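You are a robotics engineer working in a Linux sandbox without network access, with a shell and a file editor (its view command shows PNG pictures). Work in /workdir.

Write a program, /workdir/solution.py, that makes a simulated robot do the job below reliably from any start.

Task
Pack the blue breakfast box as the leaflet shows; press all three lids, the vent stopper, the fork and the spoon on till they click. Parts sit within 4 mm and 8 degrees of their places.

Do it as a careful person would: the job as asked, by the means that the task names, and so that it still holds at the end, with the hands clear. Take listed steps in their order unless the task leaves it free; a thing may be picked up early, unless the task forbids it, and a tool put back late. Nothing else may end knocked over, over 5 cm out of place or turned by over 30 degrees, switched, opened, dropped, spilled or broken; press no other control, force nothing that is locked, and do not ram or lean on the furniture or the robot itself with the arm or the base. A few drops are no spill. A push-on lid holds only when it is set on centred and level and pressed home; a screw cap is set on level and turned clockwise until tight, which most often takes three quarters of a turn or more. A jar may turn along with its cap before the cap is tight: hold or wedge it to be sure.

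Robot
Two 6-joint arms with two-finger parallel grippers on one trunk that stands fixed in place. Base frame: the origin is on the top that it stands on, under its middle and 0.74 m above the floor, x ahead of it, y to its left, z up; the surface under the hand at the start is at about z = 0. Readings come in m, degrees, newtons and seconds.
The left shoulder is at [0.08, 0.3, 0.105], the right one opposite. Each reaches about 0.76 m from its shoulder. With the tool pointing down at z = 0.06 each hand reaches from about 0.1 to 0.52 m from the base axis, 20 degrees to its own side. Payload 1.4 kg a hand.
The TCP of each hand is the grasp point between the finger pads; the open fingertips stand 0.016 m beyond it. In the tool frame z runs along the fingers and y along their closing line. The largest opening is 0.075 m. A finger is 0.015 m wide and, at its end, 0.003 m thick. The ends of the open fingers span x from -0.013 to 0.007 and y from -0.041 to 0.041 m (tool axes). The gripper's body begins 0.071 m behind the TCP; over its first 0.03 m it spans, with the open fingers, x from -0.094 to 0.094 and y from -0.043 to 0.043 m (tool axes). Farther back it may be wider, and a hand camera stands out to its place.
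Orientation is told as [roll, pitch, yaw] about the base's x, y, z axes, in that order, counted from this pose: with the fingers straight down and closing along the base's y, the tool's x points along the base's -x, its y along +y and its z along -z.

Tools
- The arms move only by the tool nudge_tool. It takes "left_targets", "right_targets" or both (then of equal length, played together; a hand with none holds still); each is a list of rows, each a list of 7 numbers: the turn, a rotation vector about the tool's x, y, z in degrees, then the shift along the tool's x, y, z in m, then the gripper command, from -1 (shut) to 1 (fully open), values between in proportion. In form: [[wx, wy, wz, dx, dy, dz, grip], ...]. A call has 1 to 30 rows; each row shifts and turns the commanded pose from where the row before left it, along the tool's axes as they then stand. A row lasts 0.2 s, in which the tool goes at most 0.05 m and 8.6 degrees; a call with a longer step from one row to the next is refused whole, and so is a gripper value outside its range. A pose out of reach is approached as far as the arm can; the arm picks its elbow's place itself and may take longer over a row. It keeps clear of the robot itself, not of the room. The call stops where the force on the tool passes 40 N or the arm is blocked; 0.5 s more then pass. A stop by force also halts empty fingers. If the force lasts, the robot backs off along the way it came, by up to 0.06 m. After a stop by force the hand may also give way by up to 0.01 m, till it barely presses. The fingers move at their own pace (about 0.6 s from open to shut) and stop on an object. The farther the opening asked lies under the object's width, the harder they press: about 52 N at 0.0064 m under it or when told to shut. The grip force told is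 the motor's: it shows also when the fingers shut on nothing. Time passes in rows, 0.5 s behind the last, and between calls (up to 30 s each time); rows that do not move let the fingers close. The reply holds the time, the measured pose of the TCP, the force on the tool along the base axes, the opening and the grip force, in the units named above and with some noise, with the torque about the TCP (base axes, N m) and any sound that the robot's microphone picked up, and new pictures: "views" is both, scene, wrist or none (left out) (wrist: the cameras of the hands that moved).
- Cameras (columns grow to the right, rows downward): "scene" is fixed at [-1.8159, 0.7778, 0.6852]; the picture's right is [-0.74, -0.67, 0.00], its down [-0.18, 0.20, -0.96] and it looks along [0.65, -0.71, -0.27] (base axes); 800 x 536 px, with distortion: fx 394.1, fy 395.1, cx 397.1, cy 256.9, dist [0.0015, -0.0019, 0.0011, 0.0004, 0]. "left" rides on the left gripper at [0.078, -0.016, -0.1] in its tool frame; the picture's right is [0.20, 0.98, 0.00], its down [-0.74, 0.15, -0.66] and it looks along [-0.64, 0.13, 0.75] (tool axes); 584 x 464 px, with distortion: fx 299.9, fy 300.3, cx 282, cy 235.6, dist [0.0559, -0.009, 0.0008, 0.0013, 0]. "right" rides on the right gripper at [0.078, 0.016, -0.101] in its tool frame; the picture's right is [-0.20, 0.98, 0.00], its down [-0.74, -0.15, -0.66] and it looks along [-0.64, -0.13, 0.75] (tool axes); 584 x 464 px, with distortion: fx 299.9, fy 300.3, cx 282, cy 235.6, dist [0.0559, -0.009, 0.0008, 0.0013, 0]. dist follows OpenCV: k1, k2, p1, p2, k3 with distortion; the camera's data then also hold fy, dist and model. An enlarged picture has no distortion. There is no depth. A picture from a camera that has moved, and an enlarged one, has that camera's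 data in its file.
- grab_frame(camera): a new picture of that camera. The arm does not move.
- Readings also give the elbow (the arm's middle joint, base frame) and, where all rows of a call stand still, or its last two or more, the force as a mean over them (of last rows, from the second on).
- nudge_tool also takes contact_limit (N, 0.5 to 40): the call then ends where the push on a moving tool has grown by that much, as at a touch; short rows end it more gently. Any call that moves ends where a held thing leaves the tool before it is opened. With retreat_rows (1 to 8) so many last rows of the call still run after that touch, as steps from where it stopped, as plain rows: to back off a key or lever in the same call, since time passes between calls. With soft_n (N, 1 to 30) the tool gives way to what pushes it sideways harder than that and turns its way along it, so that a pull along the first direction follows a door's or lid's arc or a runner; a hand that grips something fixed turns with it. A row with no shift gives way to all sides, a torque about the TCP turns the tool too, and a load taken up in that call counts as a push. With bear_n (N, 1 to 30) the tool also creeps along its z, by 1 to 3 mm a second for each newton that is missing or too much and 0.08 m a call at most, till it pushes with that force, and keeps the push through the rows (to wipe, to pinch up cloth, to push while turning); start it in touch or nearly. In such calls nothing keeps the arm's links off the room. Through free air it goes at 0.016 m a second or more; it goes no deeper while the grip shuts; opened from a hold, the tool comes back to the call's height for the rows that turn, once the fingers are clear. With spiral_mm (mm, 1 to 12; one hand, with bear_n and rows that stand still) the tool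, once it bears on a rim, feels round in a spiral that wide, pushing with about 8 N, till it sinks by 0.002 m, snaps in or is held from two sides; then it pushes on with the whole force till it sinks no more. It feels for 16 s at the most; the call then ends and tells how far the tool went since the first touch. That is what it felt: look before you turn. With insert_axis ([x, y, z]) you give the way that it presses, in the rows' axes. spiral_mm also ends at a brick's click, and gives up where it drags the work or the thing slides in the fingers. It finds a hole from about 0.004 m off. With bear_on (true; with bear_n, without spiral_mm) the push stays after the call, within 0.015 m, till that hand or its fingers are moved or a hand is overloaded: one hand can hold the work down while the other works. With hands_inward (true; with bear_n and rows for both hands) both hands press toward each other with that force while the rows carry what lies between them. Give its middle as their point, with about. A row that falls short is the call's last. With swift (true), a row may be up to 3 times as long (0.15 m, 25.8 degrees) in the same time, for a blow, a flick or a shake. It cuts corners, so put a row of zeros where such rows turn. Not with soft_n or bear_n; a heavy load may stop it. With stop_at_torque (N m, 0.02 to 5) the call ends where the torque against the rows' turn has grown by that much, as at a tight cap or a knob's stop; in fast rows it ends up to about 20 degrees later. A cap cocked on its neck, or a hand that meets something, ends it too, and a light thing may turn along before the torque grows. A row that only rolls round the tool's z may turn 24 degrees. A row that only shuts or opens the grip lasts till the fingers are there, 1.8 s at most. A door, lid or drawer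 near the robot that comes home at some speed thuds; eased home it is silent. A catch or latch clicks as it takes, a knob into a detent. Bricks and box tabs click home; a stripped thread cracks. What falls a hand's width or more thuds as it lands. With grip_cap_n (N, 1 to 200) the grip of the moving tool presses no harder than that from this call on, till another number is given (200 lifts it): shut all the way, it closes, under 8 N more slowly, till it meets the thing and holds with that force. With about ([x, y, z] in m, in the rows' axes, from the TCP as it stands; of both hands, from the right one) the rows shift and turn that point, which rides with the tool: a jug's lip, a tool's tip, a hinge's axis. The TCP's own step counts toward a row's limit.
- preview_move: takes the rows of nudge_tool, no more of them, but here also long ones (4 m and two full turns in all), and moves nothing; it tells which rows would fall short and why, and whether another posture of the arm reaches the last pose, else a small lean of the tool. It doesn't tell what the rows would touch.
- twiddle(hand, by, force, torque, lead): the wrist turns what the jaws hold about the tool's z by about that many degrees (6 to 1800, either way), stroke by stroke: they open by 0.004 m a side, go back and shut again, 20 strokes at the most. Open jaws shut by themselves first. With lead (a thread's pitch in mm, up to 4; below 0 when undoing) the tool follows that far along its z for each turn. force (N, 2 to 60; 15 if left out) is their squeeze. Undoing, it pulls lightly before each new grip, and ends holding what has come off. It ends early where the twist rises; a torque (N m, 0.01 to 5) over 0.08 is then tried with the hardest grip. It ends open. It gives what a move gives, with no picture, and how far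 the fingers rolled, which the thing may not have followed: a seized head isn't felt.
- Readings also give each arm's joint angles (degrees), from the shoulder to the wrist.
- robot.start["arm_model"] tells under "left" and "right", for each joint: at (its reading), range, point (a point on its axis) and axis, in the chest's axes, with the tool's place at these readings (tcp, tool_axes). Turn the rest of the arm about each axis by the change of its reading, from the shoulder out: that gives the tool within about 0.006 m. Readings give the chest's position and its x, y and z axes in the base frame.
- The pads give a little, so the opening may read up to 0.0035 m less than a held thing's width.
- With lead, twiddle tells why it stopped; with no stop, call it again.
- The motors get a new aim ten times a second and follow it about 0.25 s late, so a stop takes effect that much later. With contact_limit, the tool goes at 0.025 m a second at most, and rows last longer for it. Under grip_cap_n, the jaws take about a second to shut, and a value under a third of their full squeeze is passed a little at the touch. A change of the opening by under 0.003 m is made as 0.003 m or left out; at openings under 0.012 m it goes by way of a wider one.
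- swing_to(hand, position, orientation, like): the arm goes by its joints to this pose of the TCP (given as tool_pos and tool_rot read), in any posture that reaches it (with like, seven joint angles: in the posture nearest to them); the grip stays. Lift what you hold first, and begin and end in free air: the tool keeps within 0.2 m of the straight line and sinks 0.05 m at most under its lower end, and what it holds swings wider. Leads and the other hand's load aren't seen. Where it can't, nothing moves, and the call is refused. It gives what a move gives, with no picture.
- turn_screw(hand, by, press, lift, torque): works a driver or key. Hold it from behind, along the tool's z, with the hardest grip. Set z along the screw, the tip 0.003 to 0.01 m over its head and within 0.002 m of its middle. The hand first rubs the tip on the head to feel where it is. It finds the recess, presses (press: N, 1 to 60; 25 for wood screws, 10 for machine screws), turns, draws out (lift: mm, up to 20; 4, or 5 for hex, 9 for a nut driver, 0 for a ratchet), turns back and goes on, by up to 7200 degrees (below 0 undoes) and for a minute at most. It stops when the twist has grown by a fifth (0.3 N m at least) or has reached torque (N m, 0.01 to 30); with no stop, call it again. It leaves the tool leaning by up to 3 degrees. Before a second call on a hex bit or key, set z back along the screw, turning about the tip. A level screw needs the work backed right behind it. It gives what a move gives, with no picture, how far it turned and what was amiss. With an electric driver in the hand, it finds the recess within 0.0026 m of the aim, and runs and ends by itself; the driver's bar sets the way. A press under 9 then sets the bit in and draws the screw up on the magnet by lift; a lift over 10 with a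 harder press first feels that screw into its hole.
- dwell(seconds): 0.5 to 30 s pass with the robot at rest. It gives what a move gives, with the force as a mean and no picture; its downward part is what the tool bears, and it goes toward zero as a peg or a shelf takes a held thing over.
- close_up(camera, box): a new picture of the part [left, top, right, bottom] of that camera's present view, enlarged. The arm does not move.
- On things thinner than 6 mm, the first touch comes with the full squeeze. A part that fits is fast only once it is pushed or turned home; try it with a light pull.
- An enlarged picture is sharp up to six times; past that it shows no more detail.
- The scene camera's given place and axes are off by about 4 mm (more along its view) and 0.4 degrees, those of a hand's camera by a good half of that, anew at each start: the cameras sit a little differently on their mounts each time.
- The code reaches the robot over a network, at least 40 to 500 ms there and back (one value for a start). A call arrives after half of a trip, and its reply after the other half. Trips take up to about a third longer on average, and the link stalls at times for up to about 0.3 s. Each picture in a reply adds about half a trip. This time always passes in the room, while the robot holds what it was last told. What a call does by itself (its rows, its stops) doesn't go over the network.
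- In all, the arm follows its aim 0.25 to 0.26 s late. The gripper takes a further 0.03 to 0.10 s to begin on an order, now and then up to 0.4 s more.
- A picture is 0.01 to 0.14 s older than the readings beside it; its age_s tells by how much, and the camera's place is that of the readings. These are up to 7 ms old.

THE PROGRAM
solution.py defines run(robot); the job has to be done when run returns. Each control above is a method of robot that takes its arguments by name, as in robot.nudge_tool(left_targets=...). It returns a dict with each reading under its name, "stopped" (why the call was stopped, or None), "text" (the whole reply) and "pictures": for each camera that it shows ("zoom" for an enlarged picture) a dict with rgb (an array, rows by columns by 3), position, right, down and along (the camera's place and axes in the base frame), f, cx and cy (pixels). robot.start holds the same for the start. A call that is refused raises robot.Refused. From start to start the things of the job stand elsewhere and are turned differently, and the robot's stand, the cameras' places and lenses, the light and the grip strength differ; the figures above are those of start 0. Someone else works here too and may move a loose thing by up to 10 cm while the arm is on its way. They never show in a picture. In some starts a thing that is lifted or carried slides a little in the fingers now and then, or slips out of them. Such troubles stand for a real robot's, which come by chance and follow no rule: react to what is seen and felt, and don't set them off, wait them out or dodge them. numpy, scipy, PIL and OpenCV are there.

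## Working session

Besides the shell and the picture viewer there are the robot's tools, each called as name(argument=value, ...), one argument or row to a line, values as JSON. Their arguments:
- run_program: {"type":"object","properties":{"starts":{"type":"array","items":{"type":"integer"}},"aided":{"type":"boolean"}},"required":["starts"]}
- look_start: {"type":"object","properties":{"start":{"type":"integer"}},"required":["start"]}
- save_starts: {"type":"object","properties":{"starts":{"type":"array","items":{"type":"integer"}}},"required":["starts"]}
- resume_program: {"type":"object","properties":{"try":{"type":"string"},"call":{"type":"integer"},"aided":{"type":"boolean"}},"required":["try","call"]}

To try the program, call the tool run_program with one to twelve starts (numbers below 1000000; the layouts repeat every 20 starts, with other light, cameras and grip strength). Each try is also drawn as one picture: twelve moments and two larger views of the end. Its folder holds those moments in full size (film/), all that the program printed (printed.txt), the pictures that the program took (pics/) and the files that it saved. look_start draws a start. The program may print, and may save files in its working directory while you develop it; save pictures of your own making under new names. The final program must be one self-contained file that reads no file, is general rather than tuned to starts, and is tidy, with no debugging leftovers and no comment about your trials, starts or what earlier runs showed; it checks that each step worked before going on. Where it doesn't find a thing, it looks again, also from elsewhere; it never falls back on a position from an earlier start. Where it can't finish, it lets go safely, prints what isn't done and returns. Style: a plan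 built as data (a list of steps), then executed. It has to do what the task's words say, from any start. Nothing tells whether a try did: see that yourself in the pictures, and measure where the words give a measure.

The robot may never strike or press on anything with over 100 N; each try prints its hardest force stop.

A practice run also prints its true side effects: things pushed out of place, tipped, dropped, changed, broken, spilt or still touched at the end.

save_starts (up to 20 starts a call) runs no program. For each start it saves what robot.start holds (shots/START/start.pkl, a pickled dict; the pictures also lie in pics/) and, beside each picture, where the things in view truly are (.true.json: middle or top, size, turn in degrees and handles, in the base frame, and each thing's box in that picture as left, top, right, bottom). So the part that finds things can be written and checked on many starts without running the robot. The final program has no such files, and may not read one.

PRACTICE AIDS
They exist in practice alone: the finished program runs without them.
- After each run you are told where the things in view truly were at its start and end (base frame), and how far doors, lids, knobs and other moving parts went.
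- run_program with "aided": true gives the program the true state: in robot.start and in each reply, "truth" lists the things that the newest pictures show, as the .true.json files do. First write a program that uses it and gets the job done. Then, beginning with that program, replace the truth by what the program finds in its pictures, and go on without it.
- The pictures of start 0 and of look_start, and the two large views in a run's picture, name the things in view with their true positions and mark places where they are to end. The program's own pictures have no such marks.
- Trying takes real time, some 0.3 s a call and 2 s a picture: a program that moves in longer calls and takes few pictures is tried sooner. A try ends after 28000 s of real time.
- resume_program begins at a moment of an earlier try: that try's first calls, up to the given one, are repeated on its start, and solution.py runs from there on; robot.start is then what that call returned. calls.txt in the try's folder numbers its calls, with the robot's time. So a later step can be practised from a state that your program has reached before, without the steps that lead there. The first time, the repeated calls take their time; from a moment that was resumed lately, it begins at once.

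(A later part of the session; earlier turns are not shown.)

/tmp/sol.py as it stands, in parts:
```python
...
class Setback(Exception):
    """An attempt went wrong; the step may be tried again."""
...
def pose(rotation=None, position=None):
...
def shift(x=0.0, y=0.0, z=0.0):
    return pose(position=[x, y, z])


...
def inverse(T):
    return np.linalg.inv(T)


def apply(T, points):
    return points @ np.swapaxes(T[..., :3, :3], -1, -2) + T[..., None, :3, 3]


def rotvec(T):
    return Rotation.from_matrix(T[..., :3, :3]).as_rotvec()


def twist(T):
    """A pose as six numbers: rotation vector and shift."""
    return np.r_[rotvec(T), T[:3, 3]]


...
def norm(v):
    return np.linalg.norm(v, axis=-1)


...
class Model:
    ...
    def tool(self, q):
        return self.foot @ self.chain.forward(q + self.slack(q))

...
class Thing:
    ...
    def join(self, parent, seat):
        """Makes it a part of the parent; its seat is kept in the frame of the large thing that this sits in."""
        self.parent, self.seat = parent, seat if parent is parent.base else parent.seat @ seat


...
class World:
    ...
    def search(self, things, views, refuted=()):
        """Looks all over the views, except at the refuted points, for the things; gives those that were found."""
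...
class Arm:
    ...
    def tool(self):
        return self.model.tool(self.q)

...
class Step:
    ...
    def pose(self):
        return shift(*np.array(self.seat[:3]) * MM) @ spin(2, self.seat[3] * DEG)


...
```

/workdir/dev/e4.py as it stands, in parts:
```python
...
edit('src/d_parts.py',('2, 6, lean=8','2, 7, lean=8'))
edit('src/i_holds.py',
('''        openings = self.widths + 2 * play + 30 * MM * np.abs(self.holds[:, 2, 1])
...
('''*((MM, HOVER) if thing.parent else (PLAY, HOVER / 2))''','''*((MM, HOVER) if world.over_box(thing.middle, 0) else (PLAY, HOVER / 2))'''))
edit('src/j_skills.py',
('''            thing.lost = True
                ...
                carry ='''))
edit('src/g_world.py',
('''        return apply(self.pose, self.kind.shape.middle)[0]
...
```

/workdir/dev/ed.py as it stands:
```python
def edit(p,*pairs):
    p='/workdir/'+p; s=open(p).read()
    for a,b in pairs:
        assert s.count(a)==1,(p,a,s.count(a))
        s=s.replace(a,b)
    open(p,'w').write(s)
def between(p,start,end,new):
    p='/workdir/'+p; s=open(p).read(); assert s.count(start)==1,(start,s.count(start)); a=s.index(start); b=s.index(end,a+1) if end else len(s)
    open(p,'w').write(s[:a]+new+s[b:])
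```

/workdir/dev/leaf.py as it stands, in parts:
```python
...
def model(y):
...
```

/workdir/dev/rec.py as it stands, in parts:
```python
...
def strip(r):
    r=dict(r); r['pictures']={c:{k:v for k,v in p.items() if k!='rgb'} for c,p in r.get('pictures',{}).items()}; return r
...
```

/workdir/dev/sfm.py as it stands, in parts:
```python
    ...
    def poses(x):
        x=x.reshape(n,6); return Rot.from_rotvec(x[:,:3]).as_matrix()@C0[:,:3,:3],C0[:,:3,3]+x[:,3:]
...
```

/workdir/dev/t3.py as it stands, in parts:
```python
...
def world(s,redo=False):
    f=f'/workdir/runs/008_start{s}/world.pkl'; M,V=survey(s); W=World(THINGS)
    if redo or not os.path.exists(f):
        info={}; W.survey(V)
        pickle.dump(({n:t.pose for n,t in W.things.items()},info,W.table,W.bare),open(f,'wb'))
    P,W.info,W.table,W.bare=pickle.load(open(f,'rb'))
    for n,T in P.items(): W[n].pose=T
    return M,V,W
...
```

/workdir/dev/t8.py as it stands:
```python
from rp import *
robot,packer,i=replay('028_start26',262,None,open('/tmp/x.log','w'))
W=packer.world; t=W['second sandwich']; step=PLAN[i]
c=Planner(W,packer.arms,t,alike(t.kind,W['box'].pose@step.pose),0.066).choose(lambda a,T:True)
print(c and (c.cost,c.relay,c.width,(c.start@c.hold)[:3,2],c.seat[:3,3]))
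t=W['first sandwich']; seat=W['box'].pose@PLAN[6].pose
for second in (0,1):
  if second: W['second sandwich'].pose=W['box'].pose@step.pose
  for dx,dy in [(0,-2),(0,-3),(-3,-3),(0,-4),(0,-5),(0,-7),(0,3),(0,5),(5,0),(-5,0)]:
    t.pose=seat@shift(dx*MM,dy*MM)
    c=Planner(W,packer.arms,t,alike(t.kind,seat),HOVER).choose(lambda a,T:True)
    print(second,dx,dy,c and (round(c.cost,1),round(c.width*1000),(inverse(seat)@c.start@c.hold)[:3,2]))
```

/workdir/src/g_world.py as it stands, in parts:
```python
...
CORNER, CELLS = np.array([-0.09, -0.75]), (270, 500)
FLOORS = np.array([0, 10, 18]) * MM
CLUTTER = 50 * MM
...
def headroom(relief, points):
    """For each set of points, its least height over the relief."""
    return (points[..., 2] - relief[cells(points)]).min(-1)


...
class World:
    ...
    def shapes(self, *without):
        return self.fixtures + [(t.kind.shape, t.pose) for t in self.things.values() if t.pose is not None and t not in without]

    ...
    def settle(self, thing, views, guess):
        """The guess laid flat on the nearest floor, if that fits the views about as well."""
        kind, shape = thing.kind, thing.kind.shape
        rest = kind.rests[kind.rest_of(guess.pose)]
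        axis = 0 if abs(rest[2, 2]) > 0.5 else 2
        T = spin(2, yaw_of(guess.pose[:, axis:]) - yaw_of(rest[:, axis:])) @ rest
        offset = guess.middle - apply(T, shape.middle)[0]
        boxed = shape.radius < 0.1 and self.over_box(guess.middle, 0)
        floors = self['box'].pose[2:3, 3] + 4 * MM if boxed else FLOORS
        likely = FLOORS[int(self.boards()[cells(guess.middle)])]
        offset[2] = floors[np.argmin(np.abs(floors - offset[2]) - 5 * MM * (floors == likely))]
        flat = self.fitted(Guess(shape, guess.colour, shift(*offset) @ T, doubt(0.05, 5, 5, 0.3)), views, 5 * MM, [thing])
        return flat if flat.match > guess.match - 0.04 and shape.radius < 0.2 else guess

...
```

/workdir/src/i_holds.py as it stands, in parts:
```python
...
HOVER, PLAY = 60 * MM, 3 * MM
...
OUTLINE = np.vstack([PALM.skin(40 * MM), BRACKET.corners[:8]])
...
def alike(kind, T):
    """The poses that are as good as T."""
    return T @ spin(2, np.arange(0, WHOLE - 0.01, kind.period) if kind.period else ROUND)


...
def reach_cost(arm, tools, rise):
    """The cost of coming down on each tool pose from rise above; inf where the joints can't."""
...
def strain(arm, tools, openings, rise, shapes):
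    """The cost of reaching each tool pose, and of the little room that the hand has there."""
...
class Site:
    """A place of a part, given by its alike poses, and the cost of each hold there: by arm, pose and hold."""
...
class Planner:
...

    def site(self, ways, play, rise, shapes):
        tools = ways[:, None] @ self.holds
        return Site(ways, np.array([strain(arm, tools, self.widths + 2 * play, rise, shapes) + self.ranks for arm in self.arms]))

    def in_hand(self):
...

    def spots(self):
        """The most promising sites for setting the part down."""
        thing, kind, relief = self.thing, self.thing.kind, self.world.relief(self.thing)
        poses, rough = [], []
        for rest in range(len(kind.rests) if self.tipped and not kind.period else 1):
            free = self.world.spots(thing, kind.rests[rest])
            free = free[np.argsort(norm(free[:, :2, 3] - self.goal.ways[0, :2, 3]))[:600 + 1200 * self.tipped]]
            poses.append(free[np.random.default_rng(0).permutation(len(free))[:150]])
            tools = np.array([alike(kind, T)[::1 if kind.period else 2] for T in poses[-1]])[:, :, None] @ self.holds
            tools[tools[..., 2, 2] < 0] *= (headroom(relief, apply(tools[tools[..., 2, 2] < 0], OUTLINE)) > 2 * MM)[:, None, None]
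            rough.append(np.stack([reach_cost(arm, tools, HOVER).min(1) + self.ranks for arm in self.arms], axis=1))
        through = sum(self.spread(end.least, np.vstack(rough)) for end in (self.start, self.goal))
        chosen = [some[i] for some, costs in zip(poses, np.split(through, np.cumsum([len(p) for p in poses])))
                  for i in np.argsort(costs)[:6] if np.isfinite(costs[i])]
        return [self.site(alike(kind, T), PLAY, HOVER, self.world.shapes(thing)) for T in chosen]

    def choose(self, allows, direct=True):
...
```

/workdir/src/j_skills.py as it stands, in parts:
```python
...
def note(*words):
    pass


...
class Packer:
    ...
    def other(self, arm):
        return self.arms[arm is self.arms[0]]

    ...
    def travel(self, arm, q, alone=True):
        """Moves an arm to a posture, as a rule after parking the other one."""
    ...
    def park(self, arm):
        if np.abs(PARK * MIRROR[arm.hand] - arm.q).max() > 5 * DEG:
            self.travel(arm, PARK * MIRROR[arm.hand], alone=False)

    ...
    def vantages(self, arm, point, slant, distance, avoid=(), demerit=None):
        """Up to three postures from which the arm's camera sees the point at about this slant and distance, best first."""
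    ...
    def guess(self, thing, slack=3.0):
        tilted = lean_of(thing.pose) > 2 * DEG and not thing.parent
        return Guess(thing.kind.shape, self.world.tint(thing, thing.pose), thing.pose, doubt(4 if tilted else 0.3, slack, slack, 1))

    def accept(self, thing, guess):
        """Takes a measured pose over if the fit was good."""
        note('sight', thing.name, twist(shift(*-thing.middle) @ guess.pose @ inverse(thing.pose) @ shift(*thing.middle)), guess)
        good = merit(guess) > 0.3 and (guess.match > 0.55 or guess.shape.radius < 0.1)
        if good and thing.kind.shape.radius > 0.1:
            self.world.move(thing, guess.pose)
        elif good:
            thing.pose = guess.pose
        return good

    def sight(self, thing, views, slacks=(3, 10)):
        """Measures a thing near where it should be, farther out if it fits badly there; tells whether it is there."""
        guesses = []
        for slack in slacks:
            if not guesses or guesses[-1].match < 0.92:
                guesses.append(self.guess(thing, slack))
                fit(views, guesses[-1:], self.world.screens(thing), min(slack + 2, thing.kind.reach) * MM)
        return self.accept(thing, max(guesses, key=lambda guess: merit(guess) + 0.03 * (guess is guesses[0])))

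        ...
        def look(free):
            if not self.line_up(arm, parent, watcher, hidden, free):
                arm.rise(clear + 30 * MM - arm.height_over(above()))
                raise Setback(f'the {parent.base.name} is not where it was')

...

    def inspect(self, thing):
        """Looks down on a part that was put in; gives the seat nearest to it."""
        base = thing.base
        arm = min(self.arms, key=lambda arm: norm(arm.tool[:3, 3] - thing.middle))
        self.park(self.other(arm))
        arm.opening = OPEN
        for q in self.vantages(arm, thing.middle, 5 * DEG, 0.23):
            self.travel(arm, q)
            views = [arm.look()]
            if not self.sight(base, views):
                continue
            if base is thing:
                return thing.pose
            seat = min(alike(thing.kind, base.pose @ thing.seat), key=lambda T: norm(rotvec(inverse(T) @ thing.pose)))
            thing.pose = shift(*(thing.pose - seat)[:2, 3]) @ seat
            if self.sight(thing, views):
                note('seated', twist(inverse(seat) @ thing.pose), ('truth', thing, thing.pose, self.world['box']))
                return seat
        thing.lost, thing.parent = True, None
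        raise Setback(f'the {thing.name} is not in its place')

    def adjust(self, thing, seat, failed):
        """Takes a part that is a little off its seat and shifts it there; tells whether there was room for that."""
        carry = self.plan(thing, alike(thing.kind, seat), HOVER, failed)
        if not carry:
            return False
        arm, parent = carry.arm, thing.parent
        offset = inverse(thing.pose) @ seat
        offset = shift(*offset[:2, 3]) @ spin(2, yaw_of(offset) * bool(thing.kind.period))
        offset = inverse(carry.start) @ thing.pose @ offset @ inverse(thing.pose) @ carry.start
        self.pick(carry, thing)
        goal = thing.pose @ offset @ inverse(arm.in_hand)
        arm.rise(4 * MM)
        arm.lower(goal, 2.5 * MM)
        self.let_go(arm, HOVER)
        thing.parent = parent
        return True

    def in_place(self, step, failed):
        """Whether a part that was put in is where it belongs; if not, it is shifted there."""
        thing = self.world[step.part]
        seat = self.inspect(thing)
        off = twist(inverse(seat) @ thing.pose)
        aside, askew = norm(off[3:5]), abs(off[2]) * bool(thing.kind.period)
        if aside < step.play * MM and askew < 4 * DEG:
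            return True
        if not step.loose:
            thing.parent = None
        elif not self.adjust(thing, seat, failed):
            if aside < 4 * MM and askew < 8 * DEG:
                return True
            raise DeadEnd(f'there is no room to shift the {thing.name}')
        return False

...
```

```bash
cd /workdir; cat > dev/e5.py <<'EOF'
from ed import *
edit('src/g_world.py',
("FLOORS = np.array([0, 10, 18]) * MM","FLOORS = np.array([0, 10]) * MM"),
("+ 4 * MM if boxed else FLOORS\n","+ 4 * MM if boxed else np.r_[FLOORS, [kind.floor * MM] * bool(kind.stands)]\n"))
edit('src/i_holds.py',
('''        return Site(ways, np.array([strain(arm, tools, self.widths + 2 * play, rise, shapes) + self.ranks for arm in self.arms]))
''','''        extra = self.ranks + 4 * (headroom(self.world.clutter * CLUTTER, apply(tools, OUTLINE)) < 0)
        return Site(ways, np.array([strain(arm, tools, self.widths + 2 * play, rise, shapes) + extra for arm in self.arms]))
'''),
('''            rough.append(np.stack([reach_cost(arm, tools, HOVER).min(1) + self.ranks for arm in self.arms], axis=1))
''','''            extra = self.ranks + self.detour(poses[-1])[:, None]
            rough.append(np.stack([reach_cost(arm, tools, HOVER).min(1) + extra for arm in self.arms], axis=1))
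'''),
('''        return [self.site(alike(kind, T), PLAY, HOVER, self.world.shapes(thing)) for T in chosen]
''','''        return [self.site(alike(kind, T), PLAY, HOVER, self.world.shapes(thing), self.detour(T)) for T in chosen]
'''),
('''    def site(self, ways, play, rise, shapes):
''','''    def site(self, ways, play, rise, shapes, extra=0.0):
'''),
("        extra = self.ranks + 4 *","        extra += self.ranks + 4 *"),
('''    def spots(self):
''','''    def detour(self, T):
        """The cost of how far a spot lies out of the way."""
        start, goal, spot = self.thing.pose[:2, 3], self.goal.ways[0, :2, 3], T[..., :2, 3]
        return norm(spot - start) + norm(spot - goal) - norm(goal - start)

    def spots(self):
'''))
between('src/j_skills.py','    def inspect(self, thing):','    def adjust(','''    def inspect(self, thing, enough):
        """Looks down on a part that was put in, until it matches well enough; gives the seat nearest to it."""
        base, sightings = thing.base, []
        arm = min(self.arms, key=lambda arm: norm(arm.model.chain.base - thing.middle) + norm(arm.tool[:3, 3] - thing.middle) / 4)
        self.park(self.other(arm))
        arm.opening = OPEN
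        for q in self.vantages(arm, thing.middle, 5 * DEG, 0.23):
            self.travel(arm, q)
            views = [arm.look()]
            if not self.sight(base, views):
                continue
            if base is thing:
                return thing.pose
            seat = min(alike(thing.kind, base.pose @ thing.seat), key=lambda T: norm(rotvec(inverse(T) @ thing.pose)))
            thing.pose = shift(*(thing.pose - seat)[:2, 3]) @ seat
            if match := self.sight(thing, views):
                note('seated', twist(inverse(seat) @ thing.pose), ('truth', thing, thing.pose, self.world['box']))
                sightings.append((match, inverse(base.pose) @ thing.pose, inverse(base.pose) @ seat))
                if match > enough:
                    break
        if not sightings:
            thing.lost, thing.parent = True, None
            raise Setback(f'the {thing.name} is not in its place')
        thing.pose, seat = base.pose @ max(sightings, key=lambda sighting: sighting[0])[1:]
        return seat

''')
edit('src/j_skills.py',
("seat = self.inspect(thing)","seat = self.inspect(thing, 0.9 if step.loose else 0.5)"),
('''        """Takes a measured pose over if the fit was good."""''','''        """Takes a measured pose over if the fit was good; gives its match, or else 0."""'''),
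('''            thing.pose = guess.pose
        return good
''','''            thing.pose = guess.pose
        return good * guess.match
'''),
("farther out if it fits badly there; tells whether it is there.","farther out if it fits badly there; gives 0 if it is not there."))
EOF
./py e5.py; ./py t8.py | head -3; grep -h "sight.*\(pot\|sandwich\|divider\|fork\|spoon\|stopper\)" -B0 -A1 runs/040*/log.txt | grep -B1 seated | grep sight | awk '{n=$3; if ($4 !~ /^\[/) n=n$4; if ($5=="lid") n=n"lid"; m=$(NF-1); a[n]=a[n]" "substr(m,2)} END{for(k in a) print k,a[k]}'
```

```text
(np.float64(11.596762131546758), True, np.float64(0.04998131700797732), array([ 0. ,  0.1, -1. ]), array([0.4, 0.5, 0. ]))
0 0 -2 (np.float64(6.6), 46, array([ 0. , -0.1, -1. ]))
0 0 -3 (np.float64(6.7), 46, array([ 0. , -0.1, -1. ]))
secondsandwich  1.00 1.00 1.00 1.00 1.00 0.80 1.00 0.99
longdivider  0.99 1.00 0.99 0.97 1.00 0.99
stopper  0.96 0.91 0.95 1.00 0.89 0.93
firstsandwich  1.00 1.00 1.00 1.00 1.00 1.00 0.93 1.00 1.00 0.95 1.00 1.00 1.00 1.00
spoon  0.91 0.93 0.94 0.93 0.97 0.95
shortdivider  1.00 1.00 1.00 1.00 1.00 1.00
redpotlid  1.00 0.91 0.84 0.95 1.00 1.00 0.94 1.00 1.00 0.95 1.00 0.98 1.00 1.00
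greenpot  1.00 1.00 1.00 0.79 0.85 1.00
fork  1.00 0.99 0.99 0.98 0.99 0.99
greenpotlid  1.00 0.80 1.00 1.00 1.00 1.00 1.00 1.00 1.00 1.00 1.00 1.00
redpot  0.63 1.00 0.74 0.81 0.69 0.75
```

```bash
cd /workdir; cat > dev/e6.py <<'EOF'
from ed import *
edit('src/j_skills.py',
("seat = self.inspect(thing, 0.9 if step.loose else 0.5)","seat = self.inspect(thing)"),
("def inspect(self, thing, enough):","def inspect(self, thing):"),
("until it matches well enough","until it matches well"),
("if match > enough:","if match > 0.85:"))
EOF
./py e6.py; cat > sm <<'EOF'
#!/bin/bash
# sm run... : setbacks, and the worst true offset at the last check of each part
for r in "$@"; do r=$(basename $r); echo "== $r $(cat /workdir/runs/$r/printed.txt)"; P="setback|found|Error|relay|pressed False|Stopped" W=100 /workdir/nl $r | tail -n +2 | sed -E "s/carry //; s/setback //; s/'//g; s/\/[0-9]+ / /" | tr '\n' ';'; echo
/workdir/py - <<PY
import re,numpy as np
S={'long divider':(22.1,0),'short divider':(57.5,0),'red pot':(58,-30.5),'green pot':(58,30.5),'red pot lid':(58,-30.5),'green pot lid':(58,30.5),'first sandwich':(-37.5,-27),'second sandwich':(-37.5,27),'stopper':(74,0),'fork':(0,-43),'spoon':(0,43)}
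out={}
for l in open('/workdir/runs/$r/log.txt'):
    if ' STEP ' in l: s=l.split(' STEP ')[1].strip()
    m=re.search(r'seated.*true\((\S+) (\S+)',l)
    if m: out.setdefault(s,[]).append('%.1f'%np.hypot(float(m[1])-S[s][0],float(m[2])-S[s][1]))
print('  ',' '.join(''.join(w[0] for w in k.split())+':'+'>'.join(v) for k,v in out.items()))
PY
done
EOF
chmod +x sm; ./sm runs/040_start58
```

```text
== 040_start58 
#203 green pot lid (left, 3.6, relay, 0, 0);#405 stopper (right, 12.4, relay, 0, 0);#425 stopper (right, 10, relay, 40, 50);#433 the fingers did not get round the stopper;#433 stopper (right, 11.3, relay, 48, 45);
   ld:0.2 sd:0.8 rp:1.5 gp:1.4 rpl:2.5>0.6>1.5 gpl:1.6>2.2 fs:3.3>1.5>1.6 ss:0.3>3.7>2.7 s:1.2 f:0.6 s:0.9
```

run_program(
  starts=[60,62,64,65,67,68,69,70,71,72,73,77],
  aided=true,
)

```text
start 60: the program ran to its end; ended at 599 s after 303 calls; force stops 0; side effects: none; picture: runs/041_start60/film.png
truly, at the start (base frame, m): blue breakfast box middle [0.306, -0.043, 0.028], turned -97.0 degrees; long divider middle [0.404, 0.128, 0.033], turned -90.0 degrees; short divider middle [0.259, 0.13, 0.033], turned 0.0 degrees; green dip pot middle [0.135, 0.151, 0.018], turned -166.0 degrees; red dip pot middle [0.234, 0.295, 0.028], turned -90.0 degrees; toasted sandwich middle [0.501, 0.359, 0.024], turned -55.0 degrees; toasted sandwich middle [0.173, 0.007, 0.016], turned -111.0 degrees; red pot lid middle [0.291, 0.379, 0.015], turned -117.0 degrees; box lid middle [0.461, -0.399, 0.026], turned -171.0 degrees; orange fork middle [0.234, -0.309, 0.023], turned -90.0 degrees; orange spoon middle [0.294, -0.308, 0.023], turned -90.0 degrees; black packing board middle [0.344, -0.355, 0.009], turned -90.0 degrees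; grey packing board middle [0.344, 0.235, 0.013], turned -90.0 degrees; leaflet middle [0.609, -0.066, 0.133], turned -91.0 degrees; napkin middle [0.326, -0.62, 0.024], its own corners [[0.333, -0.635, 0.001], [0.389, -0.701, 0.005], [0.402, -0.629, 0.031], [0.207, -0.533, 0.003]], 23% lying open
truly, at the end (base frame, m): blue breakfast box middle [0.306, -0.045, 0.028], turned -97.0 degrees; long divider middle [0.303, -0.067, 0.027], turned -98.0 degrees; short divider middle [0.298, -0.102, 0.027], turned -97.0 degrees; toasted sandwich middle [0.284, -0.003, 0.02], turned -97.0 degrees; toasted sandwich middle [0.336, -0.015, 0.02], turned -98.0 degrees; green pot lid middle [0.329, -0.106, 0.037], turned 7.0 degrees; red pot lid middle [0.268, -0.097, 0.037], turned 117.0 degrees; box lid middle [0.461, -0.399, 0.026], turned -171.0 degrees; orange fork middle [0.234, -0.309, 0.023], turned -90.0 degrees; orange spoon middle [0.294, -0.308, 0.023], turned -90.0 degrees; grey packing board middle [0.344, 0.235, 0.013], turned -90.0 degrees; leaflet middle [0.609, -0.066, 0.133], turned -91.0 degrees; black packing board middle [0.344, -0.355, 0.009], turned -90.0 degrees
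p/sol.py", line 1166, in send
    return self.send(path[np.abs(path - self.aim).sum((1, 2)).argmin():], touching, **options)
           ~~~~~~~~~^^^^^^^^^^^^^^^^^^^^^^^^^^^^^^^^^^^^^^^^^^^^^^^^^^^^^^^^^^^^^^^^^^^^^^^^^^
TypeError: hook.<locals>.logged() takes 2 positional arguments but 3 were given

start 62: the program ran to its end; ended at 1021 s after 482 calls; force stops 0; side effects: none; picture: runs/041_start62/film.png
truly, at the start (base frame, m): blue breakfast box middle [0.327, -0.044, 0.028], turned -98.0 degrees; long divider middle [0.404, 0.128, 0.033], turned -90.0 degrees; short divider middle [0.259, 0.13, 0.033], turned 0.0 degrees; green dip pot middle [0.151, 0.164, 0.018], turned 115.0 degrees; red dip pot middle [0.234, 0.295, 0.028], turned -90.0 degrees; toasted sandwich middle [0.34, 0.293, 0.026], turned 19.0 degrees; toasted sandwich middle [0.181, 0.005, 0.016], turned -160.0 degrees; green pot lid middle [0.314, 0.21, 0.015], turned -90.0 degrees; red pot lid middle [0.332, 0.384, 0.015], turned -77.0 degrees; box lid middle [0.381, -0.314, 0.026], turned -94.0 degrees; orange fork middle [0.212, -0.285, 0.023], turned -94.0 degrees; orange spoon middle [0.272, -0.289, 0.023], turned -94.0 degrees; grey packing board middle [0.344, 0.235, 0.013], turned -90.0 degrees; black packing board middle [0.319, -0.339, 0.009], turned -94.0 degrees; leaflet middle [0.6, -0.051, 0.133], turned -90.0 degrees; napkin middle [0.326, -0.62, 0.024], its own corners [[0.333, -0.635, 0.001], [0.389, -0.701, 0.005], [0.402, -0.629, 0.031], [0.207, -0.533, 0.003]], 23% lying open
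truly, at the end (base frame, m): blue breakfast box middle [0.327, -0.045, 0.028], turned -98.0 degrees; long divider middle [0.324, -0.067, 0.027], turned -99.0 degrees; toasted sandwich middle [0.307, -0.004, 0.02], turned -98.0 degrees; red pot lid middle [0.288, -0.097, 0.037], turned -56.0 degrees; box lid middle [0.327, -0.045, 0.064], turned -98.0 degrees; orange vent stopper middle [0.316, -0.118, 0.063], turned -135.0 degrees; orange fork middle [0.285, -0.038, 0.068], turned -99.0 degrees; orange spoon middle [0.37, -0.051, 0.068], turned -98.0 degrees; napkin middle [0.326, -0.62, 0.024], its own corners [[0.333, -0.635, 0.001], [0.389, -0.701, 0.005], [0.402, -0.629, 0.031], [0.207, -0.533, 0.003]], 23% lying open; black packing board middle [0.319, -0.339, 0.009], turned -94.0 degrees; grey packing board middle [0.344, 0.235, 0.013], turned -90.0 degrees

start 64: the program ran to its end; ended at 1146 s after 827 calls; force stops 0; side effects: lunch sandwich1 broken; picture: runs/041_start64/film.png
truly, at the start (base frame, m): blue breakfast box middle [0.322, 0.031, 0.028], turned -73.0 degrees; long divider middle [0.404, 0.228, 0.033], turned -90.0 degrees; green dip pot middle [0.233, 0.189, 0.028], turned -86.0 degrees; red dip pot middle [0.234, 0.395, 0.028], turned -90.0 degrees; toasted sandwich middle [0.451, 0.381, 0.026], turned -62.0 degrees; toasted sandwich middle [0.306, 0.483, 0.026], turned -41.0 degrees; green pot lid middle [0.314, 0.31, 0.015], turned -90.0 degrees; red pot lid middle [0.019, 0.147, 0.005], turned 150.0 degrees; box lid middle [0.404, -0.225, 0.026], turned -90.0 degrees; orange vent stopper middle [0.446, -0.073, 0.009], turned -44.0 degrees; orange fork middle [0.234, -0.209, 0.023], turned -90.0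 degrees; orange spoon middle [0.294, -0.208, 0.023], turned -90.0 degrees; grey packing board middle [0.344, 0.335, 0.013], turned -90.0 degrees; black packing board middle [0.344, -0.255, 0.009], turned -90.0 degrees; napkin middle [0.326, -0.52, 0.024], its own corners [[0.333, -0.535, 0.001], [0.389, -0.601, 0.005], [0.402, -0.529, 0.031], [0.207, -0.433, 0.003]], 23% lying open; leaflet middle [0.617, 0.02, 0.133], turned -91.0 degrees
truly, at the end (base frame, m): blue breakfast box middle [0.323, 0.029, 0.028], turned -73.0 degrees; long divider middle [0.329, 0.009, 0.027], turned -73.0 degrees; short divider middle [0.34, -0.025, 0.027], turned -73.0 degrees; toasted sandwich middle [0.429, 0.282, 0.034], turned -63.0 degrees; toasted sandwich middle [0.286, 0.057, 0.02], turned -72.0 degrees; green pot lid middle [0.369, -0.017, 0.037], turned 48.0 degrees; red pot lid middle [0.311, -0.036, 0.037], turned 164.0 degrees; box lid middle [0.404, -0.225, 0.026], turned -90.0 degrees; orange fork middle [0.234, -0.209, 0.023], turned -90.0 degrees; orange spoon middle [0.294, -0.208, 0.023], turned -90.0 degrees; napkin middle [0.326, -0.52, 0.024], its own corners [[0.333, -0.535, 0.001], [0.389, -0.601, 0.005], [0.402, -0.529, 0.031], [0.207, -0.433, 0.003]], 23% lying open; grey packing board middle [0.344, 0.335, 0.013], turned -90.0 degrees; black packing board middle [0.344, -0.255, 0.009], turned -90.0 degrees
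Stopped, as the second sandwich is not to be seen. Not done: second sandwich, red pot lid, green pot lid, first sandwich, box lid, stopper, fork, spoon

start 65: the program ran to its end; ended at 944 s after 499 calls; force stops 0; side effects: none; picture: runs/041_start65/film.png
truly, at the start (base frame, m): blue breakfast box middle [0.341, -0.057, 0.028], turned -98.0 degrees; long divider middle [0.404, 0.128, 0.033], turned -90.0 degrees; short divider middle [0.259, 0.13, 0.033], turned 0.0 degrees; green dip pot middle [0.385, 0.295, 0.028], turned -43.0 degrees; red dip pot middle [0.234, 0.295, 0.028], turned -90.0 degrees; toasted sandwich middle [0.484, 0.338, 0.026], turned 50.0 degrees; toasted sandwich middle [0.334, 0.4, 0.023], turned -78.0 degrees; red pot lid middle [0.134, 0.182, 0.005], turned -126.0 degrees; box lid middle [0.378, -0.319, 0.026], turned -88.0 degrees; orange fork middle [0.207, -0.31, 0.023], turned -88.0 degrees; orange spoon middle [0.267, -0.307, 0.023], turned -88.0 degrees; grey packing board middle [0.344, 0.235, 0.013], turned -90.0 degrees; black packing board middle [0.319, -0.352, 0.009], turned -88.0 degrees; white salad board middle [0.316, -0.36, -0.158], turned -90.0 degrees; leaflet middle [0.607, -0.068, 0.133], turned -87.0 degrees; avocado slice middle [0.261, -0.28, -0.147], turned -93.0 degrees
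truly, at the end (base frame, m): blue breakfast box middle [0.342, -0.058, 0.028], turned -99.0 degrees; long divider middle [0.338, -0.08, 0.027], turned -99.0 degrees; green dip pot middle [0.364, -0.119, 0.022], turned 123.0 degrees; toasted sandwich middle [0.32, -0.017, 0.02], turned -98.0 degrees; toasted sandwich middle [0.375, -0.025, 0.02], turned 82.0 degrees; box lid middle [0.342, -0.058, 0.064], turned -99.0 degrees; orange vent stopper middle [0.331, -0.131, 0.063], turned 82.0 degrees; orange fork middle [0.299, -0.051, 0.068], turned -99.0 degrees; orange spoon middle [0.384, -0.064, 0.068], turned -99.0 degrees; napkin middle [0.326, -0.62, 0.024], its own corners [[0.333, -0.635, 0.001], [0.389, -0.701, 0.005], [0.402, -0.629, 0.031], [0.207, -0.533, 0.003]], 23% lying open; black packing board middle [0.319, -0.352, 0.009], turned -88.0 degrees; grey packing board middle [0.344, 0.235, 0.013], turned -90.0 degrees; white salad board middle [0.316, -0.36, -0.158], turned -90.0 degrees

start 67: the program ran to its end; ended at 913 s after 466 calls; force stops 0; side effects: none; picture: runs/041_start67/film.png
truly, at the start (base frame, m): blue breakfast box middle [0.305, 0.029, 0.028], turned -91.0 degrees; long divider middle [0.404, 0.228, 0.033], turned -90.0 degrees; short divider middle [0.259, 0.23, 0.033], turned 0.0 degrees; green dip pot middle [0.436, 0.117, 0.018], turned 69.0 degrees; red dip pot middle [0.234, 0.395, 0.028], turned -90.0 degrees; toasted sandwich middle [0.404, 0.295, 0.026], turned -135.0 degrees; toasted sandwich middle [0.344, 0.469, 0.026], turned -10.0 degrees; green pot lid middle [0.314, 0.31, 0.015], turned -90.0 degrees; red pot lid middle [0.039, 0.113, 0.005], turned -37.0 degrees; box lid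 middle [0.404, -0.225, 0.026], turned -90.0 degrees; orange vent stopper middle [0.165, -0.153, 0.009], turned 146.0 degrees; orange fork middle [0.234, -0.209, 0.023], turned -90.0 degrees; orange spoon middle [0.294, -0.208, 0.023], turned -90.0 degrees; grey packing board middle [0.344, 0.335, 0.013], turned -90.0 degrees; black packing board middle [0.344, -0.255, 0.009], turned -90.0 degrees; napkin middle [0.326, -0.52, 0.024], its own corners [[0.333, -0.535, 0.001], [0.389, -0.601, 0.005], [0.402, -0.529, 0.031], [0.207, -0.433, 0.003]], 23% lying open
truly, at the end (base frame, m): blue breakfast box middle [0.304, 0.03, 0.028], turned -91.0 degrees; long divider middle [0.303, 0.008, 0.027], turned -91.0 degrees; green dip pot middle [0.333, -0.028, 0.022], turned 130.0 degrees; toasted sandwich middle [0.331, 0.066, 0.02], turned 89.0 degrees; toasted sandwich middle [0.278, 0.067, 0.02], turned -91.0 degrees; box lid middle [0.304, 0.03, 0.064], turned -91.0 degrees; orange vent stopper middle [0.303, -0.044, 0.063], turned 87.0 degrees; orange fork middle [0.261, 0.031, 0.068], turned -91.0 degrees; orange spoon middle [0.347, 0.03, 0.068], turned -91.0 degrees; napkin middle [0.326, -0.52, 0.024], its own corners [[0.333, -0.535, 0.001], [0.389, -0.601, 0.005], [0.402, -0.529, 0.031], [0.207, -0.433, 0.003]], 23% lying open; grey packing board middle [0.344, 0.335, 0.013], turned -90.0 degrees; black packing board middle [0.344, -0.255, 0.009], turned -90.0 degrees

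start 68: the program ran to its end; ended at 598 s after 289 calls; force stops 0; side effects: none; picture: runs/041_start68/film.png
truly, at the start (base frame, m): blue breakfast box middle [0.301, -0.072, 0.028], turned -95.0 degrees; long divider middle [0.404, 0.128, 0.033], turned -90.0 degrees; short divider middle [0.259, 0.13, 0.033], turned 0.0 degrees; green dip pot middle [0.385, 0.397, 0.024], turned 157.0 degrees; red dip pot middle [0.234, 0.295, 0.028], turned -90.0 degrees; toasted sandwich middle [0.22, 0.391, 0.025], turned 165.0 degrees; toasted sandwich middle [0.493, 0.198, 0.026], turned 165.0 degrees; green pot lid middle [0.314, 0.21, 0.015], turned -90.0 degrees; red pot lid middle [0.189, 0.091, 0.011], turned 85.0 degrees; box lid middle [0.384, -0.321, 0.026], turned -91.0 degrees; orange fork middle [0.214, -0.303, 0.023], turned -91.0 degrees; orange spoon middle [0.274, -0.304, 0.023], turned -91.0 degrees; grey packing board middle [0.344, 0.235, 0.013], turned -90.0 degrees; black packing board middle [0.324, -0.351, 0.009], turned -91.0 degrees; leaflet middle [0.596, -0.06, 0.133], turned -90.0 degrees; napkin middle [0.326, -0.62, 0.024], its own corners [[0.333, -0.635, 0.001], [0.389, -0.701, 0.005], [0.402, -0.629, 0.031], [0.207, -0.533, 0.003]], 23% lying open
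truly, at the end (base frame, m): blue breakfast box middle [0.3, -0.072, 0.028], turned -95.0 degrees; long divider middle [0.298, -0.094, 0.027], turned -95.0 degrees; short divider middle [0.295, -0.13, 0.027], turned -95.0 degrees; green dip pot middle [0.327, -0.132, 0.022], turned 49.0 degrees; toasted sandwich middle [0.277, -0.034, 0.02], turned -95.0 degrees; toasted sandwich middle [0.331, -0.033, 0.02], turned 85.0 degrees; red pot lid middle [0.265, -0.127, 0.037], turned -72.0 degrees; box lid middle [0.384, -0.321, 0.026], turned -91.0 degrees; orange vent stopper middle [0.186, -0.411, 0.019], turned -101.0 degrees; orange fork middle [0.214, -0.303, 0.023], turned -91.0 degrees; orange spoon middle [0.274, -0.304, 0.023], turned -91.0 degrees; black packing board middle [0.324, -0.351, 0.009], turned -91.0 degrees; leaflet middle [0.596, -0.06, 0.133], turned -90.0 degrees; napkin middle [0.326, -0.62, 0.024], its own corners [[0.333, -0.635, 0.001], [0.389, -0.701, 0.005], [0.402, -0.629, 0.031], [0.207, -0.533, 0.003]], 23% lying open; grey packing board middle [0.344, 0.235, 0.013], turned -90.0 degrees
p/sol.py", line 1166, in send
    return self.send(path[np.abs(path - self.aim).sum((1, 2)).argmin():], touching, **options)
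           ~~~~~~~~~^^^^^^^^^^^^^^^^^^^^^^^^^^^^^^^^^^^^^^^^^^^^^^^^^^^^^^^^^^^^^^^^^^^^^^^^^^
TypeError: hook.<locals>.logged() takes 2 positional arguments but 3 were given

start 69: the program ran to its end; ended at 644 s after 328 calls; force stops 0; side effects: none; picture: runs/041_start69/film.png
truly, at the start (base frame, m): blue breakfast box middle [0.334, -0.075, 0.028], turned -84.0 degrees; long divider middle [0.404, 0.128, 0.033], turned -90.0 degrees; short divider middle [0.259, 0.13, 0.033], turned 0.0 degrees; green dip pot middle [0.31, 0.072, 0.024], turned 130.0 degrees; red dip pot middle [0.234, 0.295, 0.028], turned -90.0 degrees; toasted sandwich middle [0.139, 0.161, 0.016], turned 44.0 degrees; toasted sandwich middle [0.342, 0.306, 0.026], turned -93.0 degrees; red pot lid middle [0.416, 0.279, 0.015], turned -73.0 degrees; box lid middle [0.404, -0.325, 0.026], turned -90.0 degrees; orange fork middle [0.234, -0.309, 0.023], turned -90.0 degrees; orange spoon middle [0.294, -0.308, 0.023], turned -90.0 degrees; grey packing board middle [0.344, 0.235, 0.013], turned -90.0 degrees; black packing board middle [0.344, -0.355, 0.009], turned -90.0 degrees; leaflet middle [0.612, -0.042, 0.133], turned -88.0 degrees; napkin middle [0.326, -0.62, 0.024], its own corners [[0.333, -0.635, 0.001], [0.389, -0.701, 0.005], [0.402, -0.629, 0.031], [0.207, -0.533, 0.003]], 23% lying open
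truly, at the end (base frame, m): blue breakfast box middle [0.333, -0.075, 0.028], turned -83.0 degrees; long divider middle [0.337, -0.097, 0.027], turned -83.0 degrees; short divider middle [0.34, -0.132, 0.027], turned -84.0 degrees; toasted sandwich middle [0.353, -0.033, 0.02], turned 97.0 degrees; toasted sandwich middle [0.302, -0.042, 0.02], turned -83.0 degrees; green pot lid middle [0.37, -0.129, 0.037], turned 159.0 degrees; red pot lid middle [0.31, -0.136, 0.037], turned 111.0 degrees; box lid middle [0.404, -0.325, 0.026], turned -90.0 degrees; orange vent stopper middle [0.244, -0.443, 0.019], turned -112.0 degrees; orange fork middle [0.234, -0.309, 0.023], turned -90.0 degrees; orange spoon middle [0.294, -0.308, 0.023], turned -90.0 degrees; black packing board middle [0.344, -0.355, 0.009], turned -90.0 degrees; leaflet middle [0.612, -0.042, 0.133], turned -88.0 degrees; grey packing board middle [0.344, 0.235, 0.013], turned -90.0 degrees; napkin middle [0.326, -0.62, 0.024], its own corners [[0.333, -0.635, 0.001], [0.389, -0.701, 0.005], [0.402, -0.629, 0.031], [0.207, -0.533, 0.003]], 23% lying open
p/sol.py", line 1166, in send
    return self.send(path[np.abs(path - self.aim).sum((1, 2)).argmin():], touching, **options)
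           ~~~~~~~~~^^^^^^^^^^^^^^^^^^^^^^^^^^^^^^^^^^^^^^^^^^^^^^^^^^^^^^^^^^^^^^^^^^^^^^^^^^
TypeError: hook.<locals>.logged() takes 2 positional arguments but 3 were given

start 70: the program ran to its end; ended at 916 s after 487 calls; force stops 0; side effects: none; picture: runs/041_start70/film.png
truly, at the start (base frame, m): blue breakfast box middle [0.333, -0.009, 0.028], turned -91.0 degrees; long divider middle [0.404, 0.178, 0.033], turned -90.0 degrees; short divider middle [0.259, 0.18, 0.033], turned 0.0 degrees; green dip pot middle [0.175, 0.222, 0.023], turned -60.0 degrees; red dip pot middle [0.234, 0.345, 0.028], turned -90.0 degrees; toasted sandwich middle [0.48, 0.363, 0.026], turned -103.0 degrees; toasted sandwich middle [0.34, 0.355, 0.026], turned -24.0 degrees; red pot lid middle [0.196, 0.132, 0.011], turned 121.0 degrees; box lid middle [0.392, -0.255, 0.026], turned -94.0 degrees; orange fork middle [0.224, -0.228, 0.023], turned -94.0 degrees; orange spoon middle [0.284, -0.232, 0.023], turned -94.0 degrees; grey packing board middle [0.344, 0.285, 0.013], turned -90.0 degrees; black packing board middle [0.331, -0.281, 0.009], turned -94.0 degrees; napkin middle [0.326, -0.57, 0.024], its own corners [[0.333, -0.585, 0.001], [0.389, -0.651, 0.005], [0.402, -0.579, 0.031], [0.207, -0.483, 0.003]], 23% lying open; leaflet middle [0.602, 0.003, 0.133], turned -89.0 degrees
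truly, at the end (base frame, m): blue breakfast box middle [0.332, -0.012, 0.028], turned -90.0 degrees; long divider middle [0.332, -0.033, 0.027], turned -90.0 degrees; toasted sandwich middle [0.359, 0.025, 0.02], turned 90.0 degrees; toasted sandwich middle [0.306, 0.026, 0.02], turned -90.0 degrees; box lid middle [0.332, -0.012, 0.064], turned -90.0 degrees; orange vent stopper middle [0.331, -0.086, 0.063], turned -83.0 degrees; orange fork middle [0.289, -0.011, 0.068], turned -90.0 degrees; orange spoon middle [0.375, -0.012, 0.068], turned -90.0 degrees; napkin middle [0.326, -0.57, 0.024], its own corners [[0.333, -0.585, 0.001], [0.389, -0.651, 0.005], [0.402, -0.579, 0.031], [0.207, -0.483, 0.003]], 23% lying open; black packing board middle [0.331, -0.281, 0.009], turned -94.0 degrees; grey packing board middle [0.344, 0.285, 0.013], turned -90.0 degrees

start 71: the program ran to its end; ended at 1063 s after 519 calls; force stops 0; side effects: none; picture: runs/041_start71/film.png
truly, at the start (base frame, m): blue breakfast box middle [0.343, -0.059, 0.028], turned -98.0 degrees; long divider middle [0.404, 0.128, 0.033], turned -90.0 degrees; short divider middle [0.259, 0.13, 0.033], turned 0.0 degrees; green dip pot middle [0.165, 0.127, 0.018], turned -106.0 degrees; red dip pot middle [0.234, 0.295, 0.028], turned -90.0 degrees; toasted sandwich middle [0.278, 0.374, 0.026], turned -165.0 degrees; toasted sandwich middle [0.475, 0.237, 0.026], turned -1.0 degrees; green pot lid middle [0.314, 0.21, 0.015], turned -90.0 degrees; red pot lid middle [0.115, -0.054, 0.005], turned -138.0 degrees; box lid middle [0.394, -0.329, 0.026], turned -93.0 degrees; orange fork middle [0.225, -0.305, 0.023], turned -93.0 degrees; orange spoon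 middle [0.285, -0.307, 0.023], turned -93.0 degrees; grey packing board middle [0.344, 0.235, 0.013], turned -90.0 degrees; black packing board middle [0.332, -0.356, 0.009], turned -93.0 degrees; leaflet middle [0.609, -0.047, 0.133], turned -90.0 degrees; napkin middle [0.326, -0.62, 0.024], its own corners [[0.333, -0.635, 0.001], [0.389, -0.701, 0.005], [0.402, -0.629, 0.031], [0.207, -0.533, 0.003]], 23% lying open
truly, at the end (base frame, m): blue breakfast box middle [0.343, -0.06, 0.028], turned -98.0 degrees; long divider middle [0.339, -0.082, 0.027], turned -98.0 degrees; toasted sandwich middle [0.321, -0.019, 0.02], turned 82.0 degrees; toasted sandwich middle [0.375, -0.029, 0.02], turned -98.0 degrees; box lid middle [0.343, -0.06, 0.064], turned -98.0 degrees; orange vent stopper middle [0.332, -0.134, 0.063], turned -103.0 degrees; orange fork middle [0.3, -0.054, 0.068], turned -98.0 degrees; orange spoon middle [0.385, -0.066, 0.068], turned -98.0 degrees; napkin middle [0.326, -0.62, 0.024], its own corners [[0.333, -0.635, 0.001], [0.389, -0.701, 0.005], [0.402, -0.629, 0.031], [0.207, -0.533, 0.003]], 23% lying open; black packing board middle [0.332, -0.356, 0.009], turned -93.0 degrees; grey packing board middle [0.344, 0.235, 0.013], turned -90.0 degrees

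start 72: the program ran to its end; ended at 780 s after 445 calls; force stops 0; side effects: none; picture: runs/041_start72/film.png
truly, at the start (base frame, m): blue breakfast box middle [0.346, 0.05, 0.028], turned -88.0 degrees; long divider middle [0.404, 0.228, 0.033], turned -90.0 degrees; short divider middle [0.259, 0.23, 0.033], turned 0.0 degrees; green dip pot middle [0.217, 0.309, 0.028], turned -3.0 degrees; red dip pot middle [0.234, 0.395, 0.028], turned -90.0 degrees; toasted sandwich middle [0.349, 0.49, 0.025], turned 141.0 degrees; toasted sandwich middle [0.483, 0.318, 0.026], turned 20.0 degrees; green pot lid middle [0.314, 0.31, 0.015], turned -90.0 degrees; red pot lid middle [0.015, 0.131, 0.005], turned 134.0 degrees; box lid middle [0.391, -0.204, 0.026], turned -90.0 degrees; orange vent stopper middle [0.331, -0.343, 0.019], turned -141.0 degrees; orange fork middle [0.22, -0.189, 0.023], turned -90.0 degrees; orange spoon middle [0.28, -0.188, 0.023], turned -90.0 degrees; grey packing board middle [0.344, 0.335, 0.013], turned -90.0 degrees; black packing board middle [0.331, -0.235, 0.009], turned -90.0 degrees; napkin middle [0.326, -0.52, 0.024], its own corners [[0.333, -0.535, 0.001], [0.389, -0.601, 0.005], [0.402, -0.529, 0.031], [0.207, -0.433, 0.003]], 23% lying open
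truly, at the end (base frame, m): blue breakfast box middle [0.346, 0.049, 0.028], turned -88.0 degrees; long divider middle [0.347, 0.028, 0.027], turned -88.0 degrees; toasted sandwich middle [0.318, 0.085, 0.02], turned -88.0 degrees; toasted sandwich middle [0.372, 0.087, 0.02], turned -88.0 degrees; green pot lid middle [0.379, -0.007, 0.037], turned -104.0 degrees; box lid middle [0.346, 0.049, 0.064], turned -89.0 degrees; orange vent stopper middle [0.348, -0.025, 0.063], turned 102.0 degrees; orange fork middle [0.303, 0.049, 0.068], turned -89.0 degrees; orange spoon middle [0.389, 0.051, 0.068], turned -88.0 degrees; napkin middle [0.326, -0.52, 0.024], its own corners [[0.333, -0.535, 0.001], [0.389, -0.601, 0.005], [0.402, -0.529, 0.031], [0.207, -0.433, 0.003]], 23% lying open; grey packing board middle [0.344, 0.335, 0.013], turned -90.0 degrees; black packing board middle [0.331, -0.235, 0.009], turned -90.0 degrees

start 73: the program ran to its end; ended at 842 s after 451 calls; force stops 0; side effects: none; picture: runs/041_start73/film.png
truly, at the start (base frame, m): blue breakfast box middle [0.344, 0.14, 0.028], turned -90.0 degrees; long divider middle [0.404, 0.328, 0.033], turned -90.0 degrees; green dip pot middle [0.452, 0.211, 0.018], turned -44.0 degrees; toasted sandwich middle [0.456, 0.479, 0.026], turned 20.0 degrees; toasted sandwich middle [0.202, 0.235, 0.016], turned 86.0 degrees; green pot lid middle [0.314, 0.41, 0.015], turned -90.0 degrees; red pot lid middle [0.483, 0.4, 0.015], turned 87.0 degrees; box lid middle [0.439, -0.186, 0.026], turned -89.0 degrees; napkin middle [0.326, -0.42, 0.024], its own corners [[0.333, -0.435, 0.001], [0.389, -0.501, 0.005], [0.402, -0.429, 0.031], [0.207, -0.333, 0.003]], 23%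 lying open; grey packing board middle [0.344, 0.435, 0.013], turned -90.0 degrees; black packing board middle [0.344, -0.155, 0.009], turned -90.0 degrees; leaflet middle [0.596, 0.14, 0.133], turned -90.0 degrees; black parts board middle [0.384, 0.45, -0.271], turned -90.0 degrees; blue cooling board middle [0.384, -0.17, -0.264], turned -90.0 degrees
truly, at the end (base frame, m): blue breakfast box middle [0.347, 0.14, 0.028], turned -91.0 degrees; long divider middle [0.347, 0.118, 0.027], turned -90.0 degrees; green dip pot middle [0.376, 0.081, 0.022], turned 13.0 degrees; toasted sandwich middle [0.374, 0.176, 0.02], turned -90.0 degrees; green pot lid middle [0.376, 0.081, 0.037], turned -27.0 degrees; red pot lid middle [0.316, 0.082, 0.037], turned -18.0 degrees; box lid middle [0.347, 0.14, 0.064], turned -91.0 degrees; orange vent stopper middle [0.347, 0.066, 0.063], turned -136.0 degrees; orange fork middle [0.304, 0.141, 0.068], turned -91.0 degrees; orange spoon middle [0.39, 0.14, 0.068], turned -91.0 degrees; napkin middle [0.326, -0.42, 0.024], its own corners [[0.333, -0.435, 0.001], [0.389, -0.501, 0.005], [0.402, -0.429, 0.031], [0.207, -0.333, 0.003]], 23% lying open; grey packing board middle [0.344, 0.436, 0.013], turned -90.0 degrees

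start 77: the program ran to its end; ended at 672 s after 343 calls; force stops 0; side effects: none; picture: runs/041_start77/film.png
truly, at the start (base frame, m): blue breakfast box middle [0.295, -0.049, 0.028], turned -93.0 degrees; long divider middle [0.354, 0.128, 0.033], turned -90.0 degrees; short divider middle [0.209, 0.13, 0.033], turned 0.0 degrees; green dip pot middle [0.125, 0.207, 0.023], turned -12.0 degrees; red dip pot middle [0.184, 0.295, 0.028], turned -90.0 degrees; toasted sandwich middle [0.297, 0.404, 0.023], turned 118.0 degrees; toasted sandwich middle [0.09, 0.127, 0.016], turned -3.0 degrees; red pot lid middle [0.186, 0.369, 0.015], turned 75.0 degrees; box lid middle [0.343, -0.299, 0.026], turned -92.0 degrees; orange vent stopper middle [0.159, -0.177, 0.019], turned -125.0 degrees; orange fork middle [0.173, -0.277, 0.023], turned -92.0 degrees; orange spoon middle [0.233, -0.279, 0.023], turned -92.0 degrees; black packing board middle [0.282, -0.327, 0.009], turned -92.0 degrees; grey packing board middle [0.294, 0.235, 0.013], turned -90.0 degrees; leaflet middle [0.551, -0.073, 0.133], turned -89.0 degrees; napkin middle [0.276, -0.62, 0.024], its own corners [[0.283, -0.635, 0.001], [0.339, -0.701, 0.005], [0.352, -0.629, 0.031], [0.157, -0.533, 0.003]], 23% lying open
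truly, at the end (base frame, m): blue breakfast box middle [0.295, -0.05, 0.028], turned -93.0 degrees; long divider middle [0.295, -0.072, 0.027], turned -93.0 degrees; short divider middle [0.293, -0.108, 0.027], turned -93.0 degrees; toasted sandwich middle [0.27, -0.012, 0.02], turned -92.0 degrees; toasted sandwich middle [0.324, -0.017, 0.02], turned 87.0 degrees; green pot lid middle [0.323, -0.109, 0.037], turned -123.0 degrees; red pot lid middle [0.261, -0.107, 0.037], turned -93.0 degrees; box lid middle [0.343, -0.299, 0.026], turned -92.0 degrees; orange vent stopper middle [0.159, -0.177, 0.019], turned -125.0 degrees; orange fork middle [0.173, -0.277, 0.023], turned -92.0 degrees; orange spoon middle [0.233, -0.279, 0.023], turned -92.0 degrees; leaflet middle [0.551, -0.073, 0.133], turned -89.0 degrees; grey packing board middle [0.294, 0.235, 0.013], turned -90.0 degrees; black packing board middle [0.282, -0.327, 0.009], turned -92.0 degrees
p/sol.py", line 1166, in send
    return self.send(path[np.abs(path - self.aim).sum((1, 2)).argmin():], touching, **options)
           ~~~~~~~~~^^^^^^^^^^^^^^^^^^^^^^^^^^^^^^^^^^^^^^^^^^^^^^^^^^^^^^^^^^^^^^^^^^^^^^^^^^
TypeError: hook.<locals>.logged() takes 2 positional arguments but 3 were given
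```

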